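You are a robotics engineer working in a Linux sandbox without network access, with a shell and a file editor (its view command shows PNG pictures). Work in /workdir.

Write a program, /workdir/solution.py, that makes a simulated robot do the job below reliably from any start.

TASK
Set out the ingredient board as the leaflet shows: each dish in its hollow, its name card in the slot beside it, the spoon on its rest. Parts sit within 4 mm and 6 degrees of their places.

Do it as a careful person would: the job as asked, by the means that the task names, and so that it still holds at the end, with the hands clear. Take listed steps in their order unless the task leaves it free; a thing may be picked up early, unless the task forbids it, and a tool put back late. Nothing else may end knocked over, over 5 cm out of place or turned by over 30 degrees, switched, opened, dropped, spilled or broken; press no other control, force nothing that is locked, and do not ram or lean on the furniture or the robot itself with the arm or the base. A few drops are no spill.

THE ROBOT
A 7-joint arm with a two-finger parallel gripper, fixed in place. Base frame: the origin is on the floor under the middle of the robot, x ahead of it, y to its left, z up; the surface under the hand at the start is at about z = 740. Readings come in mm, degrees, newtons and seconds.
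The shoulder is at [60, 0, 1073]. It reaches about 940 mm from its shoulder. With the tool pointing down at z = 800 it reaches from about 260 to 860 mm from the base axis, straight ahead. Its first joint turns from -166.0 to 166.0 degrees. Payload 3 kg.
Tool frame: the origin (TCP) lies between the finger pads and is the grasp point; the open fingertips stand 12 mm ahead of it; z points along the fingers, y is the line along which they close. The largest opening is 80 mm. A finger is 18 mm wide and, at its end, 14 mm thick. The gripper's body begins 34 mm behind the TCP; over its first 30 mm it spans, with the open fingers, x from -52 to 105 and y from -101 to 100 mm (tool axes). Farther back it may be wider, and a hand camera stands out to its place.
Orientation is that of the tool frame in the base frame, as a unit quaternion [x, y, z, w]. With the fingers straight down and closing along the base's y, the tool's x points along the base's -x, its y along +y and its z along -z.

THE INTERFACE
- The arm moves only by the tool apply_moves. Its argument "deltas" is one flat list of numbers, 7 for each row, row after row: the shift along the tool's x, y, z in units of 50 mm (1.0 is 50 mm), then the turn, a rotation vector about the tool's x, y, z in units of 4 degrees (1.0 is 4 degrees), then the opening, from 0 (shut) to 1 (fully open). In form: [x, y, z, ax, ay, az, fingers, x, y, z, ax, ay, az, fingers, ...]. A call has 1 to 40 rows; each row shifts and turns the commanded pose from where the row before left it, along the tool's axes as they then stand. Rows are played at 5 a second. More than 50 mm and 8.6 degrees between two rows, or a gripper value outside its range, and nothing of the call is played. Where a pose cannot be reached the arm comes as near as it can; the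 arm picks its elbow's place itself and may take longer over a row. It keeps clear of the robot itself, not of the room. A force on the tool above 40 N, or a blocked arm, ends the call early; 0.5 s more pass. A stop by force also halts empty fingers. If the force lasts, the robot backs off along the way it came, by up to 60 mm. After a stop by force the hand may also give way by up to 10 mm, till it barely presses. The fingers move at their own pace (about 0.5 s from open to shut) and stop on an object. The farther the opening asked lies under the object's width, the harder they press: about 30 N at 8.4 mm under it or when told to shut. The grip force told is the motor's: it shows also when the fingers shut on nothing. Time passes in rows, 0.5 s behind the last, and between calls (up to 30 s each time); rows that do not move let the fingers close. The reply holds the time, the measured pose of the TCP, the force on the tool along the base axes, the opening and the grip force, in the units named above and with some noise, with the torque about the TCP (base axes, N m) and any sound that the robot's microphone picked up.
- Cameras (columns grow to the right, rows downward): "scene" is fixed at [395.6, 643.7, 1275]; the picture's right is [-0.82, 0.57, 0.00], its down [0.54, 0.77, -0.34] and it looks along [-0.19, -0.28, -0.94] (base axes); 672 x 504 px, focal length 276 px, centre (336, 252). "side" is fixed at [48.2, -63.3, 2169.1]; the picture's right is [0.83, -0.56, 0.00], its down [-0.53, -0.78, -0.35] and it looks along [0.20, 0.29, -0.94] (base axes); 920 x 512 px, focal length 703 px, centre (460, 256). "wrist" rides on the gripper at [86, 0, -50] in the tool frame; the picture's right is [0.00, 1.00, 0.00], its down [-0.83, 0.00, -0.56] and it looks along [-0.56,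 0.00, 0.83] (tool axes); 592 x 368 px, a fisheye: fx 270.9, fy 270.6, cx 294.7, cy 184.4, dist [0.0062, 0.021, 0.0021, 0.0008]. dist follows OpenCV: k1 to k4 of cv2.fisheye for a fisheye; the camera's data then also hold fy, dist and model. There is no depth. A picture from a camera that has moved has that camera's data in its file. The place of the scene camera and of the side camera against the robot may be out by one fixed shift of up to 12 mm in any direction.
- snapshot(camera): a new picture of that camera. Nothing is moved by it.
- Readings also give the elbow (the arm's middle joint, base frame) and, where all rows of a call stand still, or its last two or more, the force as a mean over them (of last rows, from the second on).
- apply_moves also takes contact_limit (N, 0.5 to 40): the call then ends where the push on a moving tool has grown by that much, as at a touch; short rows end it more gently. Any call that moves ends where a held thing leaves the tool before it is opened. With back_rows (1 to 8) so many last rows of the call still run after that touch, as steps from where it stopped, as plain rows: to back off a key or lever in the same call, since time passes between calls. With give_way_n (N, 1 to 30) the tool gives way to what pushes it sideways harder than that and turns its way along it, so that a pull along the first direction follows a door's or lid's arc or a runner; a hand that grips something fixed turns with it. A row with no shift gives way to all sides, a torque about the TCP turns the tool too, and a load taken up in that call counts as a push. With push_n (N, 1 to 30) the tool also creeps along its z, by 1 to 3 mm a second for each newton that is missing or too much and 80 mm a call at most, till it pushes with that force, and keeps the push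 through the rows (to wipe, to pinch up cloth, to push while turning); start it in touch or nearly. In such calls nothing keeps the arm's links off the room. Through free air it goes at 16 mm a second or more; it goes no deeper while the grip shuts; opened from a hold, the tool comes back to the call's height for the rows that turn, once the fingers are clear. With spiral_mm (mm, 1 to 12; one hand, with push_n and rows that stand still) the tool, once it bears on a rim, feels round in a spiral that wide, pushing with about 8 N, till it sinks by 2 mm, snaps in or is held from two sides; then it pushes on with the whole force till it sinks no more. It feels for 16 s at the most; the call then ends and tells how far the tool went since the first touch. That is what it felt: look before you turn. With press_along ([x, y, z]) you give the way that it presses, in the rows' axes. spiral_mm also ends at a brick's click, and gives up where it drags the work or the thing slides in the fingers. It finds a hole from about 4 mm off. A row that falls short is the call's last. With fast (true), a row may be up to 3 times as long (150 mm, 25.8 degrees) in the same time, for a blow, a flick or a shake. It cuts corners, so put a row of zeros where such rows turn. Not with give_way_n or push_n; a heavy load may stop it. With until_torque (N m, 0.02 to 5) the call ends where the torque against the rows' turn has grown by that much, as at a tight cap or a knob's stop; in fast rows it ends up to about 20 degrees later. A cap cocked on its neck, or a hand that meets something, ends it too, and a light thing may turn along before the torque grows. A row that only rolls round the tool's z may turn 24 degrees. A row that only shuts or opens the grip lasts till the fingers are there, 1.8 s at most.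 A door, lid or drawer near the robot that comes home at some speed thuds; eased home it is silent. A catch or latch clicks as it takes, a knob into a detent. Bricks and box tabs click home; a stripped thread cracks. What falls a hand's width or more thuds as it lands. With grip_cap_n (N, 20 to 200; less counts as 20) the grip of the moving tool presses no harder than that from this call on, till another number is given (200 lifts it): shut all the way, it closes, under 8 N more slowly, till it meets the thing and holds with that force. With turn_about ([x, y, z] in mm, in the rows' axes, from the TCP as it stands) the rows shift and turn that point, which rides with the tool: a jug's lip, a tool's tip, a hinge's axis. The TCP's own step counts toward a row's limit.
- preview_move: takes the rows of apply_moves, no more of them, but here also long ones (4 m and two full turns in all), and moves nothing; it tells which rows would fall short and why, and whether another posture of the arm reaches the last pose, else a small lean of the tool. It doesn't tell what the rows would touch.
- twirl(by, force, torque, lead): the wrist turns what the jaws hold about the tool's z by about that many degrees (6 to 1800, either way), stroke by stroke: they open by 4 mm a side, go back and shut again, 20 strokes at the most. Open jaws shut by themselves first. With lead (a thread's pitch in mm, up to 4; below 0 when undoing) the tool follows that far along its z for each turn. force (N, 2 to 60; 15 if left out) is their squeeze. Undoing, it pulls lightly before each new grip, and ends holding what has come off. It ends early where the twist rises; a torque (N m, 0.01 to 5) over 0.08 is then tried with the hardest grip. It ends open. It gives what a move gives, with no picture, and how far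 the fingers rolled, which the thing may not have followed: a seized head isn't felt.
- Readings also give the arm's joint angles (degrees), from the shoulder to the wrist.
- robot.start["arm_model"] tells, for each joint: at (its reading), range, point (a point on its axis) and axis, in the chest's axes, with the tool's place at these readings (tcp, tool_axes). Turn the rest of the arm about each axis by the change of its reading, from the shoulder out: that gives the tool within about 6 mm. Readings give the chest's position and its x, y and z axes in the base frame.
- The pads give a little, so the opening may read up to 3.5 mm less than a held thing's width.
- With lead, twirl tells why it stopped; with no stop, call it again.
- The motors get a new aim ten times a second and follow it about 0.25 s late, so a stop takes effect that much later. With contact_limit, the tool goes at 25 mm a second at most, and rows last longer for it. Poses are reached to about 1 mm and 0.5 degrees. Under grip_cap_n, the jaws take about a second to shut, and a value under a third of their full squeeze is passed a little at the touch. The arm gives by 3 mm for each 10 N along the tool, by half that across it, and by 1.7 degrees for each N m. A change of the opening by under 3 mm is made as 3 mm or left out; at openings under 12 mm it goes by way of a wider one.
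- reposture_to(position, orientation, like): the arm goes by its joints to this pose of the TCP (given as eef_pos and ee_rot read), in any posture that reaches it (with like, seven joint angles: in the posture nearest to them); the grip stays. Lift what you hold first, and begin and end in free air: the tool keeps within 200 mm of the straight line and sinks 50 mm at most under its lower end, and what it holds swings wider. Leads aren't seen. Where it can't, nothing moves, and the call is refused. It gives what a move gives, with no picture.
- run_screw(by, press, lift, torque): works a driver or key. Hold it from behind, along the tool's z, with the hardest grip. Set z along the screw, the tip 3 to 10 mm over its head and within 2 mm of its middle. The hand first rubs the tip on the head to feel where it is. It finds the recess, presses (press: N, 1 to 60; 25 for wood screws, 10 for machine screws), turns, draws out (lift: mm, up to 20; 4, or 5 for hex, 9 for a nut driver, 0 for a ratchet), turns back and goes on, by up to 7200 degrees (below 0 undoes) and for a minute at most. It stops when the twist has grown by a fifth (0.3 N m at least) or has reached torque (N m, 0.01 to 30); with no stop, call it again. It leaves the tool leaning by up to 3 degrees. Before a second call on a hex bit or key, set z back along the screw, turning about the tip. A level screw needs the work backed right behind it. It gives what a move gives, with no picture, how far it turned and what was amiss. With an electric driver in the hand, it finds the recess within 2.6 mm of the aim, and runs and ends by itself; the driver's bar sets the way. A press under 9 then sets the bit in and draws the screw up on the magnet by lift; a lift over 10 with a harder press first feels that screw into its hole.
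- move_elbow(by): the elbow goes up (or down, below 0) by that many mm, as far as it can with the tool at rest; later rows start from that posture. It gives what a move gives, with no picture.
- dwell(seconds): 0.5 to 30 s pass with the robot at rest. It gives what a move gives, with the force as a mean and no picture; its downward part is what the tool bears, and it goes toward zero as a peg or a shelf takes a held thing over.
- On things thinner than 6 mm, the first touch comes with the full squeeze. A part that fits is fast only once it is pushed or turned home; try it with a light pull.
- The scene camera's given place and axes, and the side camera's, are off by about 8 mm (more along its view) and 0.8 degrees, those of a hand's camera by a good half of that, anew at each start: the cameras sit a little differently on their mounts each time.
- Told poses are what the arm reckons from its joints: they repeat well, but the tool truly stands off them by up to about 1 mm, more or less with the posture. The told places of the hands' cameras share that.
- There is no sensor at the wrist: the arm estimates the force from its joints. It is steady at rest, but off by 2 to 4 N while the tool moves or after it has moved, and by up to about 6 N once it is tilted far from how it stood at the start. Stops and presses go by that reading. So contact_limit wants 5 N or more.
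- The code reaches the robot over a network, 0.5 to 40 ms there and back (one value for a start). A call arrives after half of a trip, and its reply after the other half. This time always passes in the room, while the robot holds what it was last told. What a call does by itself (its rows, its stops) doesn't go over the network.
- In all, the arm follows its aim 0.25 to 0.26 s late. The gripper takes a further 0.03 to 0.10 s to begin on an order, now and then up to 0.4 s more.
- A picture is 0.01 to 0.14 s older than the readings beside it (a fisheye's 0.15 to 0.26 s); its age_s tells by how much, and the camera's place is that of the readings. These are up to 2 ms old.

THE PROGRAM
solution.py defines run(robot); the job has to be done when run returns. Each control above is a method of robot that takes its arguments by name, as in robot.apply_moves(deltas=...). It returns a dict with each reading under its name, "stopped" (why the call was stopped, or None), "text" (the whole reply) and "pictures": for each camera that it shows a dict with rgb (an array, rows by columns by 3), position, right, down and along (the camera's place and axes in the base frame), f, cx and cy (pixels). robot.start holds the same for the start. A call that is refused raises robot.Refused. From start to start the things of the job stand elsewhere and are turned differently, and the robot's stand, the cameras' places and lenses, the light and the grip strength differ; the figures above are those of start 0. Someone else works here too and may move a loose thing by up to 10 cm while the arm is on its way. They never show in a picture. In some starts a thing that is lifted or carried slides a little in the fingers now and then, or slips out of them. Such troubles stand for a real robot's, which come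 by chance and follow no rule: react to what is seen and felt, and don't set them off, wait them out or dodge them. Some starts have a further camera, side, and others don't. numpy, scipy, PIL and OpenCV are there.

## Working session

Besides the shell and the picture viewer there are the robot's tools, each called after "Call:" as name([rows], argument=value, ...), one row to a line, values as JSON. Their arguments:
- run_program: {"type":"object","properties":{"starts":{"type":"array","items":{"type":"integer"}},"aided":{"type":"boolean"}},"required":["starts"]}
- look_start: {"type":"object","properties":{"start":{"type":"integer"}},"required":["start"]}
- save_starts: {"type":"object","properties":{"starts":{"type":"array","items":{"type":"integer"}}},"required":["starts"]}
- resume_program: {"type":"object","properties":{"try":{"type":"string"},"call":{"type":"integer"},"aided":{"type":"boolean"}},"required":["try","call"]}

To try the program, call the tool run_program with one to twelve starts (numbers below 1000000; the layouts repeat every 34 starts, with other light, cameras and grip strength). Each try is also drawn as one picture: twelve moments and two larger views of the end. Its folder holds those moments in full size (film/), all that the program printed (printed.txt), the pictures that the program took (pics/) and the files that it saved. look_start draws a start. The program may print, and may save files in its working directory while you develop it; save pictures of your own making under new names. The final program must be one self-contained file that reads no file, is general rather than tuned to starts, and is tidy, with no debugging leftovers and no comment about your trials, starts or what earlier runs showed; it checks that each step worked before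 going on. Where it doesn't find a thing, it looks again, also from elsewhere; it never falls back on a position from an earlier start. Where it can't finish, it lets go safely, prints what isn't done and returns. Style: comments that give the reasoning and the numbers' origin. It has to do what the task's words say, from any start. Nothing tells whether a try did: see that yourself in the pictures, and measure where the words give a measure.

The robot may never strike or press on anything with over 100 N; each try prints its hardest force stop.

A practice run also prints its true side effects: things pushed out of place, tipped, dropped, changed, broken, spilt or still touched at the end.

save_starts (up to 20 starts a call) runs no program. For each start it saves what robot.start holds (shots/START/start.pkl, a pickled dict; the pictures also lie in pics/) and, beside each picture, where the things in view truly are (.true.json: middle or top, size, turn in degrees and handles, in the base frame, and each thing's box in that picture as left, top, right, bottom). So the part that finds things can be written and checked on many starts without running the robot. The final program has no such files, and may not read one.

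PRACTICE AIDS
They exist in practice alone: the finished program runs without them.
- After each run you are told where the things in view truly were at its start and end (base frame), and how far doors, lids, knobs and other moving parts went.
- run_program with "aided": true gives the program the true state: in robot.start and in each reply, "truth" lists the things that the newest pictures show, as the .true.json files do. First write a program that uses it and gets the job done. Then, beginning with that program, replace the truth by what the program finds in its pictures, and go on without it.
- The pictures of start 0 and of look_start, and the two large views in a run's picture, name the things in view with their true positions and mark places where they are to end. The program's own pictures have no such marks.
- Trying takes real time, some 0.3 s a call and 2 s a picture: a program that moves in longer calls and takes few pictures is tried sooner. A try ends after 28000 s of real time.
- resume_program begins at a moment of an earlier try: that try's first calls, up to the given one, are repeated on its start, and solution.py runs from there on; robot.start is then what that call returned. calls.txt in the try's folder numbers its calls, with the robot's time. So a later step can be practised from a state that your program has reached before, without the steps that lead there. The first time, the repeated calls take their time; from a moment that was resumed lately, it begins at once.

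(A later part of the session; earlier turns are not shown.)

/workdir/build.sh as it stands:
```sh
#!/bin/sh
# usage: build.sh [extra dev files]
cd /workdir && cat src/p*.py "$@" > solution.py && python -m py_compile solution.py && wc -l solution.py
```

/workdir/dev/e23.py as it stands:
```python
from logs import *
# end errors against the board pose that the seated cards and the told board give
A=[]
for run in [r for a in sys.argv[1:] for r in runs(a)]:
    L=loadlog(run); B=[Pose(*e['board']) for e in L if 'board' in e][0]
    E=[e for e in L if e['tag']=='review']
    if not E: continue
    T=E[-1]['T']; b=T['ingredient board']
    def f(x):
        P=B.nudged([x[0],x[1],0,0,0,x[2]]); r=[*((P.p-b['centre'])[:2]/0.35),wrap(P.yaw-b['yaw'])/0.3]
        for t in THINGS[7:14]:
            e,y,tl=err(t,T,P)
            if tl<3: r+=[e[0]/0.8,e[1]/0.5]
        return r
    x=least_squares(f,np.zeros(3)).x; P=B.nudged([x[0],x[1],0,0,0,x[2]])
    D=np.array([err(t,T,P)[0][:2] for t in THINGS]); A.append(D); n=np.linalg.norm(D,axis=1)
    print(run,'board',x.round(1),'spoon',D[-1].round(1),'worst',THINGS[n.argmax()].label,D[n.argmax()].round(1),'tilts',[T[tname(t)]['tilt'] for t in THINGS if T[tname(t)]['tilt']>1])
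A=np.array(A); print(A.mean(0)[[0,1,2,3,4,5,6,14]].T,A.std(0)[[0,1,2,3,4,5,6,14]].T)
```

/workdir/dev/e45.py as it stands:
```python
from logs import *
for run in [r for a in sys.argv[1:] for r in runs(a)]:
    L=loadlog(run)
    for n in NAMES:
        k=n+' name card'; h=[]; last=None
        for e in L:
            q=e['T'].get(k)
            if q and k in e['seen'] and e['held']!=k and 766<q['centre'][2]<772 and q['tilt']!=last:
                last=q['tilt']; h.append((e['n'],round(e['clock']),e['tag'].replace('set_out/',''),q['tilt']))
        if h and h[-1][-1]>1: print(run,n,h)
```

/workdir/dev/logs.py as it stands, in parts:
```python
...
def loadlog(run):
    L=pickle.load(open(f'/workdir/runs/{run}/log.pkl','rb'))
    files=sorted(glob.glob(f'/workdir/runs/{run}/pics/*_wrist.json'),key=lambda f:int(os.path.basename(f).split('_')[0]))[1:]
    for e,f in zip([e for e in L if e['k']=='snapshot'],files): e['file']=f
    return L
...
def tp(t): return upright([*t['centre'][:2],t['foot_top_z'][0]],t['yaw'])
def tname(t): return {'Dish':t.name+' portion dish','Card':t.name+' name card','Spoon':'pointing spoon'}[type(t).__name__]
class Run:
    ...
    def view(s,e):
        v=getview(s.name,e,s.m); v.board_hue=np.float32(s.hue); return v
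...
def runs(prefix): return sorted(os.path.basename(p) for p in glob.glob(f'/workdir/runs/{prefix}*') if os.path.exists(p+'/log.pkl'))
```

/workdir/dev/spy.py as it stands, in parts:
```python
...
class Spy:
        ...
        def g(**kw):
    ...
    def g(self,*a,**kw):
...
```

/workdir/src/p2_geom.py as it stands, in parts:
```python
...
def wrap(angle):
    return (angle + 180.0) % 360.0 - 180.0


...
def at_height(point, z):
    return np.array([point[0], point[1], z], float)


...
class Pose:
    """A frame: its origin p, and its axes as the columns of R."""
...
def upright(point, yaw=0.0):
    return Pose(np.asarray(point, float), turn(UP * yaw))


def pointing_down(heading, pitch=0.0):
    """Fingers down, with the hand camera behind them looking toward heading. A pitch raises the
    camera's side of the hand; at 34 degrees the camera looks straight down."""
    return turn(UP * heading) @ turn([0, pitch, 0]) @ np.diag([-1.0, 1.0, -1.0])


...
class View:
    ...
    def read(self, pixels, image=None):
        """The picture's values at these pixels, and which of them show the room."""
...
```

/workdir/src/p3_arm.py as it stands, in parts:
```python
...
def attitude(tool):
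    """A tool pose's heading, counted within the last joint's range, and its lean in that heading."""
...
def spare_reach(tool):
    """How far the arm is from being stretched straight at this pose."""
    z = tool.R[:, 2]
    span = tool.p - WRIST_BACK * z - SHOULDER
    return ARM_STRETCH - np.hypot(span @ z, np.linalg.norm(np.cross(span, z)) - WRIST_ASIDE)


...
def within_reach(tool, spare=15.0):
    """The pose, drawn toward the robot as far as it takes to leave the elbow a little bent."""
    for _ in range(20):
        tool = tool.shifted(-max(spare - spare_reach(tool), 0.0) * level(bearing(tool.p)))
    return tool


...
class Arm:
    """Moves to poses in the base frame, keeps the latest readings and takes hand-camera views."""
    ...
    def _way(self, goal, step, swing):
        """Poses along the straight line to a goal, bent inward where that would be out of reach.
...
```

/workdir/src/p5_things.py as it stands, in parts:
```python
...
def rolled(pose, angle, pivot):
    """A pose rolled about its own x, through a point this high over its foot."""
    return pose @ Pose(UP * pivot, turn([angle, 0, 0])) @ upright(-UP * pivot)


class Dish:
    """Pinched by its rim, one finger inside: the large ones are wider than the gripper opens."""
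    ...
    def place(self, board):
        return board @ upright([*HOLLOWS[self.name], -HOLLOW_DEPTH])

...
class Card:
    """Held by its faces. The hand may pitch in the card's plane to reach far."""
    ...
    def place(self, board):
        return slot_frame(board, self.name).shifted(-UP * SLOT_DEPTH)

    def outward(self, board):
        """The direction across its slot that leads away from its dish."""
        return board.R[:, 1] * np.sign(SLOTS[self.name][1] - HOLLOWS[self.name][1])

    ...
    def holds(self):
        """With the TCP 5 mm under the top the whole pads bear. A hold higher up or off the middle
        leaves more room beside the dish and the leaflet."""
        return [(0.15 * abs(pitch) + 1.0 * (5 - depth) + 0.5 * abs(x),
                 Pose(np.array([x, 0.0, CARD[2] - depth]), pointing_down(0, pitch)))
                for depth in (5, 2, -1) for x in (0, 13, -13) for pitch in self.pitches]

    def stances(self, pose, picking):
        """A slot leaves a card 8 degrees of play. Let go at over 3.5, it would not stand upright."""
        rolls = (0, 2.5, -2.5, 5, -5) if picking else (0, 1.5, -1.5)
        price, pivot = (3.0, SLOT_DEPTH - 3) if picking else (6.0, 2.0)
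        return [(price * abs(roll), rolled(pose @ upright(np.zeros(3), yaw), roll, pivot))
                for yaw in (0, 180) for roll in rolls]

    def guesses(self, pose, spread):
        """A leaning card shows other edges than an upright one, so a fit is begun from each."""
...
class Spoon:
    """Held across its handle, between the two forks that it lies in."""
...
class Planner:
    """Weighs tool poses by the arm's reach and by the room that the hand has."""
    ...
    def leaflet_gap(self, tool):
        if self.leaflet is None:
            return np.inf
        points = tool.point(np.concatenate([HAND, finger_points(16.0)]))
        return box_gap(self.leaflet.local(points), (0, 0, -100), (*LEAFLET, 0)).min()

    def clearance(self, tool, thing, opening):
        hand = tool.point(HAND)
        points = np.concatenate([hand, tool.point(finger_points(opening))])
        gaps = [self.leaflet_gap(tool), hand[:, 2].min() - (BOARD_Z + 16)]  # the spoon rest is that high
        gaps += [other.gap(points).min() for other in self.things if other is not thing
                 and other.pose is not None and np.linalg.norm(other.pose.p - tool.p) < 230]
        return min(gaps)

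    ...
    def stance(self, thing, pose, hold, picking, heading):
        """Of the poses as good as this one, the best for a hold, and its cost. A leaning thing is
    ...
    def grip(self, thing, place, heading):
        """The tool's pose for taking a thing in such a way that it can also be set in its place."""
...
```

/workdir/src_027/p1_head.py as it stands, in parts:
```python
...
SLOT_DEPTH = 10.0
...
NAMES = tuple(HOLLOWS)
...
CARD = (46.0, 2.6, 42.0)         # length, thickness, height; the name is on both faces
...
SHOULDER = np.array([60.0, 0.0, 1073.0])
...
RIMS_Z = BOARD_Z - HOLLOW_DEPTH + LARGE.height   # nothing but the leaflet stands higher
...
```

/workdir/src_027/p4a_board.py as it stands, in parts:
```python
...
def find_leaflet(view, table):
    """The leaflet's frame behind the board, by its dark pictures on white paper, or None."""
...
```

```bash
cd /workdir && python - <<'EOF'
def sub(path, old, new):
    s=open(path).read(); assert s.count(old)==1,(path,old,s.count(old)); open(path,'w').write(s.replace(old,new))
T='src/p5_things.py'
sub(T,'''                 Pose(np.array([x, 0.0, CARD[2] - depth]), pointing_down(0, pitch)))
                for depth in (5, 2, -1) for x in (0, 13, -13) for pitch in self.pitches]
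''','''                 Pose(np.array([x, 0.0, CARD[2] - depth]), pointing_down(side, pitch)))
                for depth, x, side, pitch in product((5, 2, -1), (0, 13, -13), (0, 180), self.pitches)]
''')
sub(T,'''        """A slot leaves a card 8 degrees of play. Let go at over 3.5, it would not stand upright."""
        rolls = (0, 2.5, -2.5, 5, -5) if picking else (0, 1.5, -1.5)
        price, pivot = (3.0, SLOT_DEPTH - 3) if picking else (6.0, 2.0)
        return [(price * abs(roll), rolled(pose @ upright(np.zeros(3), yaw), roll, pivot))
                for yaw in (0, 180) for roll in rolls]
''','''        """A slot leaves a card 8 degrees of play. Let go at over 3.5, it would not stand upright.
        Its front goes to the board's front, unless the hand lacks the room: both faces read alike."""
        if picking:
            return [(3.0 * abs(roll), rolled(pose, roll, SLOT_DEPTH - 3)) for roll in (0, 2.5, -2.5, 5, -5)]
        return [(price + 6.0 * abs(roll), rolled(pose @ upright(np.zeros(3), yaw), roll, 2.0))
                for price, yaw in ((0.0, 0), (12.0, 180)) for roll in (0, 1.5, -1.5)]
''')
EOF
./build.sh; cd dev; cat lib.py | head -20; cat > e48.py <<'EOF'
from logs import *
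import time
def one(run):
    R=Run(run); E=[e for e in R.snaps if e['tag']=='']; T0=E[4]['T']
    things=[Dish(n) for n in NAMES]+[Card(n) for n in NAMES]+[Spoon()]
    P=Planner(things); P.leaflet=find_leaflet(R.view(E[0]),R.table); B=R.B
    for t in things: t.pose=t.place(B) if isinstance(t,Dish) else tp(T0[tname(t)])
    out=[]; h=45
    for c in sorted(things[7:14],key=lambda t:-np.linalg.norm(t.place(B).p-SHOULDER)):
        t0=time.process_time(); place=c.place(B); g,hold=P.grip(c,place,h); dt=time.process_time()-t0
        st,cost=P.stance(c,place,hold,False,attitude(g)[0]); q=st@hold; h=attitude(q)[0]
        fl=abs(wrap(st.yaw-place.yaw))>90
        a,b=P.clearance(g,c,c.approach),P.clearance(q,c,c.release)
        # leaflet along the way
        arm=Arm.__new__(Arm); z=RIMS_Z+c.headroom+hold.p[2]; arm.aim=within_reach(Pose(at_height(g.p,z),g.R),1.0)
        way=arm._way(within_reach(Pose(at_height(q.p+14*c.outward(B),z),q.R),1.0),30,8); lg=min(P.leaflet_gap(w) for w in way)
        if fl or min(a,b)<4 or lg<30 or min(spare_reach(g),spare_reach(q))<8: out.append(f"{c.name}{' FLIP' if fl else ''} gap {a:.1f}/{b:.1f} leaf {P.leaflet_gap(q):.0f} way {lg:.0f} reach {spare_reach(g):.0f}/{spare_reach(q):.0f} hold {hold.p[0]:.0f},{hold.p[2]:.0f},{hold.tilt:.0f}")
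        c.pose=place
    return f'{run} {dt:.1f}s '+' | '.join(out)
if __name__=='__main__':
    from multiprocessing import Pool
    with Pool(2) as p:
        for l in p.imap(one,[r for a in sys.argv[1:] for r in runs(a)]): print(l)
EOF
time python e48.py 021 022 023 028 014
```

```text
1566 solution.py
import glob,sys,os
sys.path.insert(0,'/workdir/dev')
from truth import truth,start
import pickle,json,time
for _f in sorted(glob.glob('/workdir/src/p*.py')): exec(compile(open(_f).read(),_f,'exec'))
np.set_printoptions(precision=2,suppress=True,linewidth=170)
def tool_of(r): return Pose(np.array(r['eef_pos'],float),Rotation.from_quat(r['ee_rot']).as_matrix())
021_start4 1.0s tomato gap 29.0/1.6 leaf 321 way 140 reach 60/388 hold 0,37,0 | chilli gap 21.3/1.6 leaf 335 way 213 reach 141/402 hold 0,37,0 | potato gap 21.3/3.0 leaf 328 way 286 reach 219/414 hold 0,37,0
021_start44 0.9s chilli gap 17.6/1.6 leaf 45 way 78 reach 244/186 hold 0,37,0 | tomato gap 17.6/1.6 leaf 70 way 103 reach 164/190 hold 0,37,0 | potato gap 17.6/3.0 leaf 56 way 90 reach 319/201 hold 0,37,0
021_start46 0.9s tomato gap 17.6/1.6 leaf 59 way 91 reach 94/54 hold 0,37,0 | chilli gap 17.6/1.6 leaf 21 way 55 reach 179/74 hold 0,37,0 | potato gap 17.6/3.0 leaf 40 way 74 reach 262/74 hold 0,37,0
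021_start47 0.9s tomato gap 17.6/1.6 leaf 84 way 76 reach 139/132 hold 0,37,0 | potato gap 17.6/3.0 leaf 57 way 91 reach 304/156 hold 0,37,0 | chilli gap 17.6/1.6 leaf 30 way 63 reach 223/158 hold 0,37,0
021_start48 1.0s chilli gap 17.6/1.6 leaf 29 way 62 reach 134/54 hold 0,37,0 | tomato gap 17.6/1.6 leaf 37 way 70 reach 53/69 hold 0,37,0 | potato gap 17.0/3.0 leaf 33 way 66 reach 210/72 hold 0,37,0
021_start49 1.0s chilli gap 17.6/1.6 leaf 11 way 44 reach 157/59 hold 0,37,0 | tomato gap 17.6/1.6 leaf 54 way 87 reach 74/61 hold 0,37,0 | potato gap 17.6/3.0 leaf 33 way 66 reach 237/70 hold 0,37,0
022_start50 0.9s tomato gap 17.6/1.6 leaf 80 way 97 reach 107/71 hold 0,37,0 | potato gap 17.0/3.0 leaf 60 way 93 reach 279/98 hold 0,37,0 | chilli gap 17.0/1.6 leaf 40 way 73 reach 194/104 hold 0,37,0
022_start51 1.0s chilli gap 21.3/1.6 leaf 282 way 199 reach 157/331 hold 0,37,0 | tomato gap 37.3/1.6 leaf 265 way 141 reach 74/354 hold 0,37,0 | potato gap 36.1/3.0 leaf 271 way 269 reach 237/360 hold 0,37,0
022_start52 1.0s tomato gap 17.6/1.6 leaf 45 way 78 reach 61/82 hold 0,37,0 | chilli gap 17.6/1.6 leaf 49 way 82 reach 145/86 hold 0,37,0 | potato gap 17.6/3.0 leaf 47 way 80 reach 226/95 hold 0,37,0
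022_start53 0.9s tomato gap 17.6/1.6 leaf 22 way 56 reach 92/70 hold 0,37,0 | potato gap 17.0/3.0 leaf 20 way 53 reach 261/94 hold 0,37,0 | chilli gap 17.6/1.6 leaf 17 way 50 reach 177/96 hold 0,37,0
022_start54 1.0s tomato gap 19.4/1.7 leaf 2 way 35 reach 191/167 hold 0,43,10 | potato gap 17.0/3.0 leaf 3 way 36 reach 370/188 hold 0,37,0 | chilli gap 17.0/1.6 leaf 8 way 41 reach 287/197 hold 0,37,0
022_start55 0.9s chilli gap 17.0/1.6 leaf 71 way 105 reach 91/48 hold 0,37,0 | tomato gap 16.0/1.6 leaf 38 way 71 reach 22/54 hold 0,37,10 | potato gap 17.0/3.0 leaf 55 way 89 reach 170/64 hold 0,37,0 | onion gap 18.5/6.7 leaf 261 way 116 reach 7/253 hold 0,43,20
022_start56 1.0s tomato gap 17.6/1.6 leaf 18 way 51 reach 120/123 hold 0,37,0 | chilli gap 17.6/1.6 leaf 63 way 97 reach 201/128 hold 0,37,0 | potato gap 17.6/3.0 leaf 41 way 74 reach 279/137 hold 0,37,0
022_start57 1.2s tomato gap 17.6/1.6 leaf 29 way 61 reach 139/143 hold 0,37,0 | chilli gap 17.6/1.6 leaf 76 way 109 reach 223/162 hold 0,37,0 | potato gap 17.6/3.0 leaf 48 way 82 reach 304/165 hold 0,37,0
023_start55 0.9s chilli gap 17.0/1.6 leaf 71 way 104 reach 91/48 hold 0,37,0 | tomato gap 16.0/1.6 leaf 38 way 70 reach 22/55 hold 0,37,10 | potato gap 17.0/3.0 leaf 54 way 88 reach 170/64 hold 0,37,0 | onion gap 18.5/6.7 leaf 260 way 115 reach 7/254 hold 0,43,20
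023_start58 0.9s chilli gap 17.6/1.6 leaf 53 way 86 reach 134/88 hold 0,37,0 | tomato gap 17.6/1.6 leaf 58 way 91 reach 53/104 hold 0,37,0 | potato gap 17.0/3.0 leaf 55 way 89 reach 210/107 hold 0,37,0
023_start59 0.9s tomato gap 17.6/1.6 leaf 43 way 76 reach 47/44 hold 0,37,0 | chilli gap 17.6/1.6 leaf 34 way 68 reach 131/59 hold 0,37,0 | potato gap 17.6/3.0 leaf 38 way 72 reach 213/62 hold 0,37,0
023_start60 0.9s chilli gap 17.6/1.6 leaf 25 way 58 reach 97/49 hold 0,37,0 | potato gap 17.6/3.0 leaf 36 way 70 reach 167/82 hold 0,37,0 | tomato gap 17.6/1.6 leaf 48 way 81 reach 23/94 hold 0,37,0
023_start61 1.0s chilli gap 17.6/1.6 leaf 56 way 89 reach 176/143 hold 0,37,0 | tomato gap 17.0/1.6 leaf 69 way 99 reach 97/143 hold 0,37,0 | potato gap 17.6/3.0 leaf 63 way 96 reach 250/155 hold 0,37,0
023_start62 0.9s chilli gap 10.7/1.6 leaf 2 way 35 reach 124/8 hold 0,37,30 | tomato gap 17.0/1.6 leaf 48 way 77 reach 9/11 hold 0,37,0 | potato gap 17.0/3.0 leaf 23 way 57 reach 170/13 hold 0,37,0 | onion gap 18.5/6.7 leaf 181 way 107 reach 7/202 hold 0,43,20
023_start64 1.0s chilli gap 17.6/1.6 leaf 49 way 82 reach 171/87 hold 0,37,0 | tomato gap 17.0/1.6 leaf 28 way 61 reach 92/105 hold 0,37,0 | potato gap 17.6/3.0 leaf 39 way 72 reach 247/107 hold 0,37,0
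023_start65 1.0s tomato gap 17.6/1.6 leaf 19 way 52 reach 57/45 hold 0,37,0 | chilli gap 17.6/1.6 leaf 17 way 50 reach 140/59 hold 0,37,0 | potato gap 17.6/3.0 leaf 18 way 51 reach 221/62 hold 0,37,0
023_start66 0.9s tomato gap 29.0/1.6 leaf 287 way 94 reach 97/409 hold 0,37,0 | chilli gap 21.3/1.6 leaf 323 way 178 reach 176/417 hold 0,37,0 | potato gap 29.0/3.0 leaf 307 way 256 reach 250/433 hold 0,37,0
023_start67 0.9s tomato gap 17.6/1.6 leaf 36 way 69 reach 74/92 hold 0,37,0 | chilli gap 17.6/1.6 leaf 51 way 85 reach 157/103 hold 0,37,0 | potato gap 17.6/3.0 leaf 44 way 77 reach 237/108 hold 0,37,0
028_start68 0.9s tomato gap 17.6/1.6 leaf 15 way 49 reach 139/140 hold 0,37,0 | potato gap 17.6/3.0 leaf 39 way 73 reach 304/170 hold 0,37,0 | chilli gap 17.6/1.6 leaf 63 way 96 reach 223/175 hold 0,37,0
028_start73 0.9s tomato gap 17.6/1.6 leaf 52 way 85 reach 74/86 hold 0,37,0 | chilli gap 17.6/1.6 leaf 76 way 110 reach 157/102 hold 0,37,0 | potato gap 17.6/3.0 leaf 64 way 97 reach 237/105 hold 0,37,0
028_start78 1.0s chilli gap 17.6/1.6 leaf 46 way 79 reach 244/187 hold 0,37,0 | tomato gap 17.6/1.6 leaf 68 way 102 reach 164/191 hold 0,37,0 | potato gap 17.6/3.0 leaf 56 way 89 reach 319/202 hold 0,37,0
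028_start83 0.9s chilli gap 17.6/1.6 leaf 10 way 44 reach 157/59 hold 0,37,0 | tomato gap 17.6/1.6 leaf 55 way 86 reach 74/61 hold 0,37,0 | potato gap 17.6/3.0 leaf 33 way 66 reach 237/71 hold 0,37,0
014_start34 0.9s tomato gap 17.6/1.6 leaf 16 way 50 reach 139/140 hold 0,37,0 | potato gap 17.6/3.0 leaf 39 way 72 reach 304/170 hold 0,37,0 | chilli gap 17.6/1.6 leaf 62 way 95 reach 223/175 hold 0,37,0
014_start35 0.8s tomato gap 17.0/1.6 leaf 48 way 81 reach 69/71 hold 0,37,0 | chilli gap 17.6/1.6 leaf 57 way 91 reach 152/82 hold 0,37,0 | potato gap 17.6/3.0 leaf 53 way 86 reach 234/87 hold 0,37,0
014_start36 0.9s tomato gap 20.9/1.0 leaf 1 way 34 reach 130/95 hold 0,43,0 | potato gap 20.9/2.1 leaf 2 way 35 reach 297/124 hold 0,43,0 | chilli gap 20.3/0.2 leaf 0 way 33 reach 215/124 hold 0,43,0
014_start37 0.9s chilli gap 17.6/1.6 leaf 40 way 73 reach 127/93 hold 0,37,0 | tomato gap 17.0/1.6 leaf 51 way 84 reach 46/109 hold 0,37,0 | potato gap 17.6/3.0 leaf 45 way 78 reach 204/112 hold 0,37,0
014_start38 1.0s tomato gap 29.0/1.6 leaf 323 way 142 reach 60/389 hold 0,37,0 | chilli gap 21.3/1.6 leaf 334 way 215 reach 141/403 hold 0,37,0 | potato gap 21.3/3.0 leaf 328 way 288 reach 219/415 hold 0,37,0
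014_start39 0.9s tomato gap 17.6/1.6 leaf 52 way 85 reach 74/86 hold 0,37,0 | chilli gap 17.6/1.6 leaf 76 way 110 reach 157/102 hold 0,37,0 | potato gap 17.6/3.0 leaf 64 way 97 reach 237/105 hold 0,37,0
014_start40 0.9s tomato gap 17.6/1.6 leaf 47 way 80 reach 93/100 hold 0,37,0 | chilli gap 17.6/1.6 leaf 36 way 69 reach 176/102 hold 0,37,0 | potato gap 17.6/3.0 leaf 41 way 75 reach 256/112 hold 0,37,0
014_start41 0.9s tomato gap 16.0/1.6 leaf 32 way 66 reach 22/37 hold 0,37,10 | chilli gap 17.0/1.6 leaf 75 way 109 reach 91/44 hold 0,37,0 | potato gap 17.0/3.0 leaf 56 way 90 reach 170/54 hold 0,37,0 | onion gap 18.5/6.7 leaf 265 way 124 reach 7/252 hold 0,43,20
real	2m21.352s
user	4m26.679s
sys	0m4.714s
```

```bash
cd /workdir && ./build.sh dev/spy.py
```

```text
1624 solution.py
```

Call:
run_program(starts=[72,85,100,96,89,70], aided=true)

```text
start 72: the program ran to its end; ended at 617 s after 425 calls; force stops 0; side effects: none; picture: runs/029_start72/film.png
truly, at the start (base frame, mm): ingredient board middle [421.0, -386.0, 756.0], turned 46.0 degrees; pointing spoon middle [599.0, -134.0, 754.0], turned -44.0 degrees; potato portion dish middle [822.0, -168.0, 771.0], turned -134.0 degrees; potato name card middle [177.0, -569.0, 765.0], turned -135.0 degrees; tomato portion dish middle [138.0, -711.0, 765.0], turned -135.0 degrees; tomato name card middle [307.0, -699.0, 765.0], turned -135.0 degrees; chilli portion dish middle [764.0, -287.0, 765.0], turned -134.0 degrees; chilli name card middle [242.0, -634.0, 765.0], turned -135.0 degrees; ginger portion dish middle [21.0, -648.0, 765.0], turned -103.0 degrees; ginger name card middle [145.0, -537.0, 765.0], turned -135.0 degrees; onion portion dish middle [688.0, -212.0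, 765.0], turned -134.0 degrees; onion name card middle [340.0, -732.0, 765.0], turned -135.0 degrees; fenugreek portion dish middle [228.0, -801.0, 771.0], turned -135.0 degrees; fenugreek name card middle [275.0, -667.0, 765.0], turned -135.0 degrees; carrot portion dish middle [670.0, -17.0, 771.0], turned -45.0 degrees; carrot name card middle [210.0, -602.0, 765.0], turned -135.0 degrees
truly, at the end (base frame, mm): ingredient board middle [421.0, -386.0, 756.0], turned 46.0 degrees; pointing spoon middle [631.0, -381.0, 768.0], turned 46.0 degrees; potato portion dish middle [378.0, -346.0, 775.0], turned -122.0 degrees; potato name card middle [316.0, -286.0, 769.0], turned 46.0 degrees; tomato portion dish middle [272.0, -415.0, 769.0], turned -133.0 degrees; tomato name card middle [230.0, -374.0, 769.0], turned 46.0 degrees; chilli portion dish middle [445.0, -237.0, 769.0], turned -134.0 degrees; chilli name card middle [405.0, -194.0, 769.0], turned 46.0 degrees; ginger portion dish middle [309.0, -506.0, 769.0], turned -103.0 degrees; ginger name card middle [345.0, -558.0, 769.0], turned 46.0 degrees; onion portion dish middle [538.0, -271.0, 769.0], turned -132.0 degrees; onion name card middle [589.0, -308.0, 769.0], turned 46.0 degrees; fenugreek portion dish middle [420.0, -482.0, 775.0], turned -136.0 degrees; fenugreek name card middle [486.0, -527.0, 769.0], turned 46.0 degrees; carrot portion dish middle [516.0, -384.0, 775.0], turned -45.0 degrees; carrot name card middle [560.0, -454.0, 769.0], turned 46.0 degrees
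  repost 98 [-106.0, 13.6, 62.0, 119.0, -13.4, 65.2, 7.5] [-35.5, 6.6, -11.2, 119.5, 0.5, 63.8, -2.9]
  >> 286 set_out/put/insert/grip_afresh onion card
  ~~ slide 345 set_out/put/carry chilli card [1.0, 1.0, 3.0] tilt 1 w 2.2
  >> 419 review/inspect fenugreek card
The board is set out.
calls 425 clock 616.9

start 85: the program ran to its end; ended at 643 s after 431 calls; force stops 0; side effects: none; picture: runs/029_start85/film.png
truly, at the start (base frame, mm): ingredient board middle [468.0, 417.0, 756.0], turned 131.0 degrees; pointing spoon middle [165.0, 549.0, 754.0], turned 45.0 degrees; potato portion dish middle [205.0, 771.0, 771.0], turned -45.0 degrees; potato name card middle [605.0, 142.0, 765.0], turned -45.0 degrees; tomato portion dish middle [746.0, 103.0, 765.0], turned -45.0 degrees; tomato name card middle [735.0, 272.0, 765.0], turned -45.0 degrees; chilli portion dish middle [323.0, 709.0, 765.0], turned -45.0 degrees; chilli name card middle [670.0, 207.0, 765.0], turned -45.0 degrees; ginger portion dish middle [686.0, -4.0, 765.0], turned 130.0 degrees; ginger name card middle [572.0, 110.0, 765.0], turned -45.0 degrees; onion portion dish middle [273.0, 633.0, 765.0], turned 47.0 degrees; onion name card middle [767.0, 305.0, 765.0], turned -45.0 degrees; fenugreek portion dish middle [837.0, 193.0, 771.0], turned -45.0 degrees; fenugreek name card middle [702.0, 240.0, 765.0], turned -45.0 degrees; carrot portion dish middle [32.0, 637.0, 771.0], turned -18.0 degrees; carrot name card middle [637.0, 175.0, 765.0], turned -45.0 degrees
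truly, at the end (base frame, mm): ingredient board middle [468.0, 417.0, 756.0], turned 131.0 degrees; pointing spoon middle [477.0, 628.0, 768.0], turned 132.0 degrees; potato portion dish middle [423.0, 378.0, 775.0], turned -46.0 degrees; potato name card middle [359.0, 321.0, 769.0], turned 131.0 degrees; tomato portion dish middle [485.0, 267.0, 769.0], turned -45.0 degrees; tomato name card middle [442.0, 228.0, 769.0], turned 132.0 degrees; chilli portion dish middle [320.0, 454.0, 769.0], turned -48.0 degrees; chilli name card middle [277.0, 415.0, 769.0], turned 132.0 degrees; ginger portion dish middle [579.0, 296.0, 769.0], turned 131.0 degrees; ginger name card middle [633.0, 330.0, 769.0], turned 131.0 degrees; onion portion dish middle [362.0, 543.0, 769.0], turned 45.0 degrees; onion name card middle [402.0, 593.0, 769.0], turned 131.0 degrees; fenugreek portion dish middle [563.0, 411.0, 775.0], turned -13.0 degrees; fenugreek name card middle [615.0, 472.0, 769.0], turned 132.0 degrees; carrot portion dish middle [472.0, 512.0, 775.0], turned -17.0 degrees; carrot name card middle [544.0, 552.0, 769.0], turned 132.0 degrees
  >> 271 set_out/inspect/straighten onion card
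  >> 323 set_out/put/insert/grip_afresh chilli card
  repost 346 [-76.4, -34.7, 111.5, 104.9, 32.4, 75.2, -17.8] [44.3, 15.9, 1.2, 106.5, 0.7, 67.6, 3.8]
The board is set out.
calls 431 clock 642.9

start 100: the program ran to its end; ended at 637 s after 433 calls; force stops 0; side effects: none; picture: runs/029_start100/film.png
truly, at the start (base frame, mm): ingredient board middle [440.0, 338.0, 756.0], turned 133.0 degrees; pointing spoon middle [175.0, 489.0, 754.0], turned 45.0 degrees; potato portion dish middle [214.0, 712.0, 771.0], turned -45.0 degrees; potato name card middle [605.0, 71.0, 765.0], turned -45.0 degrees; tomato portion dish middle [746.0, 32.0, 765.0], turned -45.0 degrees; tomato name card middle [735.0, 202.0, 765.0], turned -45.0 degrees; chilli portion dish middle [332.0, 651.0, 765.0], turned -45.0 degrees; chilli name card middle [670.0, 136.0, 765.0], turned -45.0 degrees; ginger portion dish middle [708.0, -62.0, 765.0], turned -39.0 degrees; ginger name card middle [572.0, 39.0, 765.0], turned -45.0 degrees; onion portion dish middle [255.0, 576.0, 765.0], turned -45.0 degrees; onion name card middle [767.0, 234.0, 765.0], turned -45.0 degrees; fenugreek portion dish middle [837.0, 122.0, 771.0], turned -45.0 degrees; fenugreek name card middle [702.0, 169.0, 765.0], turned -45.0 degrees; carrot portion dish middle [59.0, 594.0, 771.0], turned 66.0 degrees; carrot name card middle [637.0, 104.0, 765.0], turned -45.0 degrees
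truly, at the end (base frame, mm): ingredient board middle [440.0, 338.0, 756.0], turned 133.0 degrees; pointing spoon middle [444.0, 550.0, 768.0], turned 133.0 degrees; potato portion dish middle [397.0, 297.0, 775.0], turned -32.0 degrees; potato name card middle [334.0, 240.0, 769.0], turned 133.0 degrees; tomato portion dish middle [463.0, 188.0, 769.0], turned -43.0 degrees; tomato name card middle [419.0, 149.0, 769.0], turned 133.0 degrees; chilli portion dish middle [292.0, 370.0, 769.0], turned -46.0 degrees; chilli name card middle [249.0, 330.0, 769.0], turned 133.0 degrees; ginger portion dish middle [555.0, 220.0, 769.0], turned -38.0 degrees; ginger name card middle [608.0, 256.0, 769.0], turned 133.0 degrees; onion portion dish middle [331.0, 461.0, 769.0], turned -47.0 degrees; onion name card middle [369.0, 512.0, 769.0], turned 133.0 degrees; fenugreek portion dish middle [537.0, 334.0, 775.0], turned -45.0 degrees; fenugreek name card middle [584.0, 398.0, 769.0], turned 133.0 degrees; carrot portion dish middle [443.0, 434.0, 775.0], turned 66.0 degrees; carrot name card middle [513.0, 474.0, 769.0], turned 133.0 degrees
  ~~ slide 92 set_out/take tomato dish [0.0, 0.0, 7.0] tilt 1 w 3.4
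  repost 125 [-11.9, 5.7, 54.4, 123.5, -5.3, 63.2, 2.5] [26.0, 3.5, 15.8, 123.6, -1.3, 63.0, -0.5]
  >> 318 set_out/put/insert/grip_afresh tomato card
  repost 367 [-59.9, -22.6, 97.0, 122.4, 22.8, 67.2, -18.6] [24.4, 3.7, 17.6, 123.2, -1.5, 63.3, -0.1]
  >> 427 review/inspect fenugreek card
The board is set out.
calls 433 clock 637.0

start 96: the program ran to its end; ended at 589 s after 416 calls; force stops 0; side effects: none; picture: runs/029_start96/film.png
truly, at the start (base frame, mm): ingredient board middle [541.0, 431.0, 756.0], turned -44.0 degrees; pointing spoon middle [246.0, 560.0, 754.0], turned 45.0 degrees; potato portion dish middle [273.0, 815.0, 771.0], turned 124.0 degrees; potato name card middle [675.0, 142.0, 765.0], turned -45.0 degrees; tomato portion dish middle [817.0, 103.0, 765.0], turned -45.0 degrees; tomato name card middle [805.0, 272.0, 765.0], turned -45.0 degrees; chilli portion dish middle [403.0, 721.0, 765.0], turned -45.0 degrees; chilli name card middle [740.0, 207.0, 765.0], turned -45.0 degrees; ginger portion dish middle [733.0, 54.0, 765.0], turned -128.0 degrees; ginger name card middle [643.0, 110.0, 765.0], turned -45.0 degrees; onion portion dish middle [326.0, 647.0, 765.0], turned -45.0 degrees; onion name card middle [838.0, 305.0, 765.0], turned -45.0 degrees; fenugreek portion dish middle [907.0, 193.0, 771.0], turned -45.0 degrees; fenugreek name card middle [773.0, 240.0, 765.0], turned -45.0 degrees; carrot portion dish middle [135.0, 618.0, 771.0], turned -107.0 degrees; carrot name card middle [708.0, 175.0, 765.0], turned -45.0 degrees
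truly, at the end (base frame, mm): ingredient board middle [541.0, 431.0, 756.0], turned -44.0 degrees; pointing spoon middle [548.0, 220.0, 768.0], turned -44.0 degrees; potato portion dish middle [583.0, 474.0, 775.0], turned 119.0 degrees; potato name card middle [642.0, 535.0, 769.0], turned -44.0 degrees; tomato portion dish middle [512.0, 580.0, 769.0], turned -47.0 degrees; tomato name card middle [552.0, 622.0, 769.0], turned -44.0 degrees; chilli portion dish middle [692.0, 406.0, 769.0], turned -45.0 degrees; chilli name card middle [731.0, 449.0, 769.0], turned -44.0 degrees; ginger portion dish middle [420.0, 541.0, 769.0], turned -129.0 degrees; ginger name card middle [370.0, 504.0, 769.0], turned -44.0 degrees; onion portion dish middle [657.0, 313.0, 769.0], turned -47.0 degrees; onion name card middle [621.0, 262.0, 769.0], turned -44.0 degrees; fenugreek portion dish middle [445.0, 431.0, 775.0], turned -45.0 degrees; fenugreek name card middle [401.0, 363.0, 769.0], turned -44.0 degrees; carrot portion dish middle [544.0, 335.0, 775.0], turned -108.0 degrees; carrot name card middle [475.0, 291.0, 769.0], turned -44.0 degrees
  ~~ slide 333 set_out/take carrot card [-2.0, -1.0, 3.0] tilt 4 w 2.0
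  ~~ slide 359 set_out/take fenugreek card [-0.0, 0.0, 3.0] tilt 3 w 2.0
  >> 362 set_out/put/insert/grip_afresh fenugreek card
The board is set out.
calls 416 clock 588.8

start 89: the program ran to its end; ended at 585 s after 410 calls; force stops 0; side effects: none; picture: runs/029_start89/film.png
truly, at the start (base frame, mm): ingredient board middle [512.0, 386.0, 756.0], turned -46.0 degrees; pointing spoon middle [246.0, 547.0, 754.0], turned 45.0 degrees; potato portion dish middle [287.0, 780.0, 771.0], turned -36.0 degrees; potato name card middle [675.0, 142.0, 765.0], turned -45.0 degrees; tomato portion dish middle [841.0, 60.0, 765.0], turned -57.0 degrees; tomato name card middle [805.0, 272.0, 765.0], turned -45.0 degrees; chilli portion dish middle [404.0, 707.0, 765.0], turned -45.0 degrees; chilli name card middle [740.0, 207.0, 765.0], turned -45.0 degrees; ginger portion dish middle [740.0, 26.0, 765.0], turned -45.0 degrees; ginger name card middle [643.0, 110.0, 765.0], turned -45.0 degrees; onion portion dish middle [326.0, 633.0, 765.0], turned -45.0 degrees; onion name card middle [838.0, 305.0, 765.0], turned -45.0 degrees; fenugreek portion dish middle [907.0, 193.0, 771.0], turned -45.0 degrees; fenugreek name card middle [773.0, 240.0, 765.0], turned -45.0 degrees; carrot portion dish middle [158.0, 643.0, 771.0], turned -45.0 degrees; carrot name card middle [708.0, 175.0, 765.0], turned -45.0 degrees
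truly, at the end (base frame, mm): ingredient board middle [512.0, 386.0, 756.0], turned -46.0 degrees; pointing spoon middle [513.0, 176.0, 768.0], turned -46.0 degrees; potato portion dish middle [555.0, 427.0, 775.0], turned -36.0 degrees; potato name card middle [617.0, 487.0, 769.0], turned -46.0 degrees; tomato portion dish middle [488.0, 536.0, 769.0], turned -57.0 degrees; tomato name card middle [530.0, 576.0, 769.0], turned -46.0 degrees; chilli portion dish middle [661.0, 356.0, 769.0], turned -6.0 degrees; chilli name card middle [704.0, 396.0, 769.0], turned -46.0 degrees; ginger portion dish middle [395.0, 504.0, 769.0], turned -44.0 degrees; ginger name card middle [344.0, 466.0, 769.0], turned -46.0 degrees; onion portion dish middle [624.0, 265.0, 769.0], turned -48.0 degrees; onion name card middle [586.0, 214.0, 769.0], turned -46.0 degrees; fenugreek portion dish middle [416.0, 392.0, 775.0], turned -43.0 degrees; fenugreek name card middle [368.0, 325.0, 769.0], turned -46.0 degrees; carrot portion dish middle [512.0, 292.0, 775.0], turned -43.0 degrees; carrot name card middle [442.0, 249.0, 769.0], turned -46.0 degrees
  repost 351 [-4.7, 25.8, 51.7, 103.8, -20.7, 71.2, 11.0] [38.7, 17.2, 2.1, 104.4, -1.2, 68.4, -2.1]
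The board is set out.
calls 410 clock 584.9

start 70: the program ran to its end; ended at 607 s after 421 calls; force stops 0; side effects: none; picture: runs/029_start70/film.png
truly, at the start (base frame, mm): ingredient board middle [396.0, 425.0, 756.0], turned -45.0 degrees; pointing spoon middle [94.0, 573.0, 754.0], turned 41.0 degrees; potato portion dish middle [135.0, 808.0, 771.0], turned 93.0 degrees; potato name card middle [540.0, 151.0, 765.0], turned -46.0 degrees; tomato portion dish middle [709.0, 74.0, 765.0], turned -71.0 degrees; tomato name card middle [671.0, 279.0, 765.0], turned -46.0 degrees; chilli portion dish middle [248.0, 711.0, 765.0], turned 42.0 degrees; chilli name card middle [605.0, 215.0, 765.0], turned -46.0 degrees; ginger portion dish middle [565.0, 46.0, 765.0], turned -103.0 degrees; ginger name card middle [507.0, 118.0, 765.0], turned -46.0 degrees; onion portion dish middle [179.0, 654.0, 765.0], turned -49.0 degrees; onion name card middle [704.0, 311.0, 765.0], turned -46.0 degrees; fenugreek portion dish middle [772.0, 199.0, 771.0], turned -46.0 degrees; fenugreek name card middle [638.0, 247.0, 765.0], turned -46.0 degrees; carrot portion dish middle [-23.0, 666.0, 771.0], turned -18.0 degrees; carrot name card middle [573.0, 183.0, 765.0], turned -46.0 degrees
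truly, at the end (base frame, mm): ingredient board middle [396.0, 425.0, 756.0], turned -45.0 degrees; pointing spoon middle [398.0, 215.0, 768.0], turned -45.0 degrees; potato portion dish middle [438.0, 467.0, 775.0], turned 94.0 degrees; potato name card middle [500.0, 527.0, 769.0], turned -45.0 degrees; tomato portion dish middle [370.0, 575.0, 769.0], turned -72.0 degrees; tomato name card middle [412.0, 615.0, 769.0], turned -45.0 degrees; chilli portion dish middle [546.0, 396.0, 769.0], turned 40.0 degrees; chilli name card middle [587.0, 438.0, 769.0], turned -45.0 degrees; ginger portion dish middle [277.0, 539.0, 769.0], turned -92.0 degrees; ginger name card middle [227.0, 502.0, 769.0], turned -45.0 degrees; onion portion dish middle [509.0, 304.0, 769.0], turned -50.0 degrees; onion name card middle [472.0, 253.0, 769.0], turned -45.0 degrees; fenugreek portion dish middle [302.0, 429.0, 775.0], turned -45.0 degrees; fenugreek name card middle [254.0, 361.0, 769.0], turned -45.0 degrees; carrot portion dish middle [396.0, 328.0, 775.0], turned -19.0 degrees; carrot name card middle [327.0, 286.0, 769.0], turned -45.0 degrees
  >> 244 set_out/inspect/straighten potato card
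  repost 310 [4.2, 13.0, 49.5, 116.5, -9.4, 65.4, 13.8] [42.8, 8.8, 8.9, 116.5, -0.4, 64.9, 7.3]
  !! 353 set_out/put/insert fenugreek card | onion name card [472.0, 254.0, 769.0] -45.0 -> [472.0, 253.0, 769.0] -45.0 tilt 0
The board is set out.
calls 421 clock 606.8
```

```bash
cd /workdir/dev && python e23.py 029; python e45.py 029; python - <<'EOF'
from logs import *
L=loadlog('029_start70')
for e in L[340:362]:
    q=e['T']['onion name card']; print(e['n'],e['k'],e['tag'],np.round(e['eef_pos']),q['centre'],q['tilt'],'onion name card' in e['seen'])
EOF
```

```text
029_start100 board [ 1.1 -0.   0.1] spoon [-0.  -1.1] worst fenugreek dish [-0.6 -1.8] tilts []
029_start70 board [ 0.4 -0.  -0. ] spoon [-1.5  0.2] worst fenugreek dish [-0.6  2. ] tilts []
029_start72 board [-0.9  0.8 -0.1] spoon [-1.1 -0.6] worst tomato dish [ 0.5 -1.5] tilts []
029_start85 board [-0.7 -0.1 -0.1] spoon [0.3 0.3] worst fenugreek dish [ 1.3 -1.1] tilts []
029_start89 board [0.2 0.2 0.1] spoon [-0.1  1.2] worst fenugreek dish [-2.3  0.8] tilts []
029_start96 board [-0.9  1.   0.2] spoon [-0.7 -0.7] worst ginger dish [ 0.9 -1.3] tilts []
[[ 0.21 -0.32 -0.06 -0.15  0.19 -0.49 -0.42 -0.51]
 [-1.05 -0.08 -0.88 -0.3  -0.4  -0.2  -0.63 -0.11]] [[0.55 0.55 0.77 0.93 0.39 1.06 0.39 0.65]
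 [0.46 0.52 0.21 0.74 0.47 1.25 0.96 0.76]]
341 apply_moves set_out/take fenugreek card [639. 247. 814.] [472.0, 254.0, 769.0] 2 True
342 dwell set_out/take fenugreek card [639. 247. 815.] [472.0, 254.0, 769.0] 2 True
343 snapshot set_out/take fenugreek card [639. 247. 815.] [472.0, 254.0, 769.0] 2 True
344 apply_moves set_out/take fenugreek card [639. 248. 809.] [472.0, 254.0, 769.0] 2 True
345 apply_moves set_out/take fenugreek card [639. 248. 784.] [472.0, 254.0, 769.0] 2 True
346 apply_moves set_out/take fenugreek card [639. 248. 784.] [472.0, 254.0, 769.0] 2 True
347 apply_moves set_out/take fenugreek card [638. 248. 887.] [472.0, 254.0, 769.0] 2 True
348 apply_moves set_out/put/carry fenugreek card [243. 352. 887.] [472.0, 254.0, 769.0] 2 True
349 dwell set_out/put/carry fenugreek card [244. 352. 887.] [472.0, 254.0, 769.0] 2 True
350 snapshot set_out/put/carry fenugreek card [244. 352. 887.] [472.0, 254.0, 769.0] 2 True
351 apply_moves set_out/put/insert fenugreek card [254. 362. 833.] [472.0, 254.0, 769.0] 2 True
352 apply_moves set_out/put/insert fenugreek card [254. 362. 803.] [472.0, 254.0, 769.0] 2 True
353 apply_moves set_out/put/insert fenugreek card [254. 362. 792.] [472.0, 253.0, 769.0] 0 True
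354 apply_moves set_out/put fenugreek card [254. 362. 792.] [472.0, 253.0, 769.0] 0 True
355 apply_moves set_out/put fenugreek card [254. 362. 792.] [472.0, 253.0, 769.0] 0 True
356 apply_moves set_out/put fenugreek card [253. 362. 885.] [472.0, 253.0, 769.0] 0 True
357 apply_moves set_out/inspect fenugreek card [253. 362. 885.] [472.0, 253.0, 769.0] 0 True
358 dwell set_out/inspect fenugreek card [253. 362. 885.] [472.0, 253.0, 769.0] 0 True
359 snapshot set_out/inspect fenugreek card [253. 362. 885.] [472.0, 253.0, 769.0] 0 True
360 apply_moves set_out/inspect fenugreek card [211. 320. 884.] [472.0, 253.0, 769.0] 0 True
361 dwell set_out/inspect fenugreek card [211. 320. 884.] [472.0, 253.0, 769.0] 0 True
362 snapshot set_out/inspect fenugreek card [211. 320. 884.] [472.0, 253.0, 769.0] 0 True
```

```bash
cd /workdir && ./build.sh && awk 'length>120{print FNR": "length}' solution.py; grep -n -i -E "truth|spy|start [0-9]|trial|practice|debug|open\(|pickle|earlier|runs? " solution.py; grep -n "print(" solution.py; sed -n '/def take/,/def carry/p' solution.py
```

```text
1566 solution.py
274:        """The picture laid onto a frame's xy plane; rows run along y and columns along x."""
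739:            trials = change + np.vstack([np.zeros(6), random.normal(size=(700, 6)) * spread * scale])
740:            index = np.clip(trials @ levers.T, -15, 15) / PROFILE_STEP + len(places) // 2
743:            best = np.argmax(support - 0.006 * (((move + trials) / np.maximum(spread, 1e-9)) ** 2).sum(1))
744:            change = trials[best]
1344:                print(f"{thing.label}: {trouble}")
1552:                    print(f"{thing.label}: {trouble}")
1562:        print(f"Stopped: {trouble}")
1566:    print("Not in place: " + ", ".join(left) if left else "The board is set out.")
    def take(self, thing):
        """Grip a thing and lift it. Returns the tool's pose in the thing's frame."""
        arm = self.arm
        grip, hold = self.planner.grip(thing, thing.place(self.board), attitude(arm.aim)[0])
        stance = thing.pose.inverse() @ grip
        arm.opening = thing.approach
        above = grip.p + 90 * thing.pose.R[:, 2]   # a fallen thing is approached along its own axis
        hover = Pose(at_height(above, max(TRAVEL_Z, grip.p[2] + 50)), grip.R)
        views = [self.look_aslant(thing.pose, hover) if isinstance(thing, Card) else self.look_at(hover)]
        self.see_again(thing, views)

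        # The last look is from as close as is safe, since someone may move the thing meanwhile.
        axis = thing.pose.R[:, 2]
        near = (thing.pose @ stance).shifted(axis * 30)
        arm.go(Pose(at_height(near.p, max(near.p[2], RIMS_Z + 30)), near.R))
        if near.p[2] < arm.aim.p[2] - 2:
            arm.go(near)
        views.append(arm.look())
        self.see_again(thing, views)
        grip = centred(thing.pose @ stance, views[-1])
        arm.go(grip.shifted(axis * 25), 10.0)
        if arm.feel(grip):
            # A finger that meets the food near the end of the way still has enough of the rim.
            short = (arm.tool.p - grip.p) @ axis + 1.0
            if short > 7:
                self.planner.bumps.append(grip.p)
                raise Trouble("a finger met something on the way down")
            arm.go(grip.shifted(axis * short))
            hold = hold.shifted(UP * short)
        arm.set_opening(0)
        if not 1.0 < arm.width < 10.0:
            thing.pose = None
            self.planner.bumps.append(grip.p)
            raise Trouble(f"the fingers shut to {arm.width} mm, which is not its thickness")
        self.taken_at = arm.aim
        # A thing that leans hangs lower by half a millimetre a degree; once clear, it is levelled.
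        arm.rise(RIMS_Z + thing.headroom + hold.p[2] + 0.5 * thing.pose.tilt, 15.0)
        if thing.pose.tilt > 10:
            levelling = turn(np.cross(axis, UP) / np.hypot(*axis[:2]) * thing.pose.tilt)
            arm.go(within_reach(Pose(arm.aim.p, levelling @ arm.aim.R), 1.0))
        return hold

    def carry(self, thing, goal, hold, aside=0.0):
```

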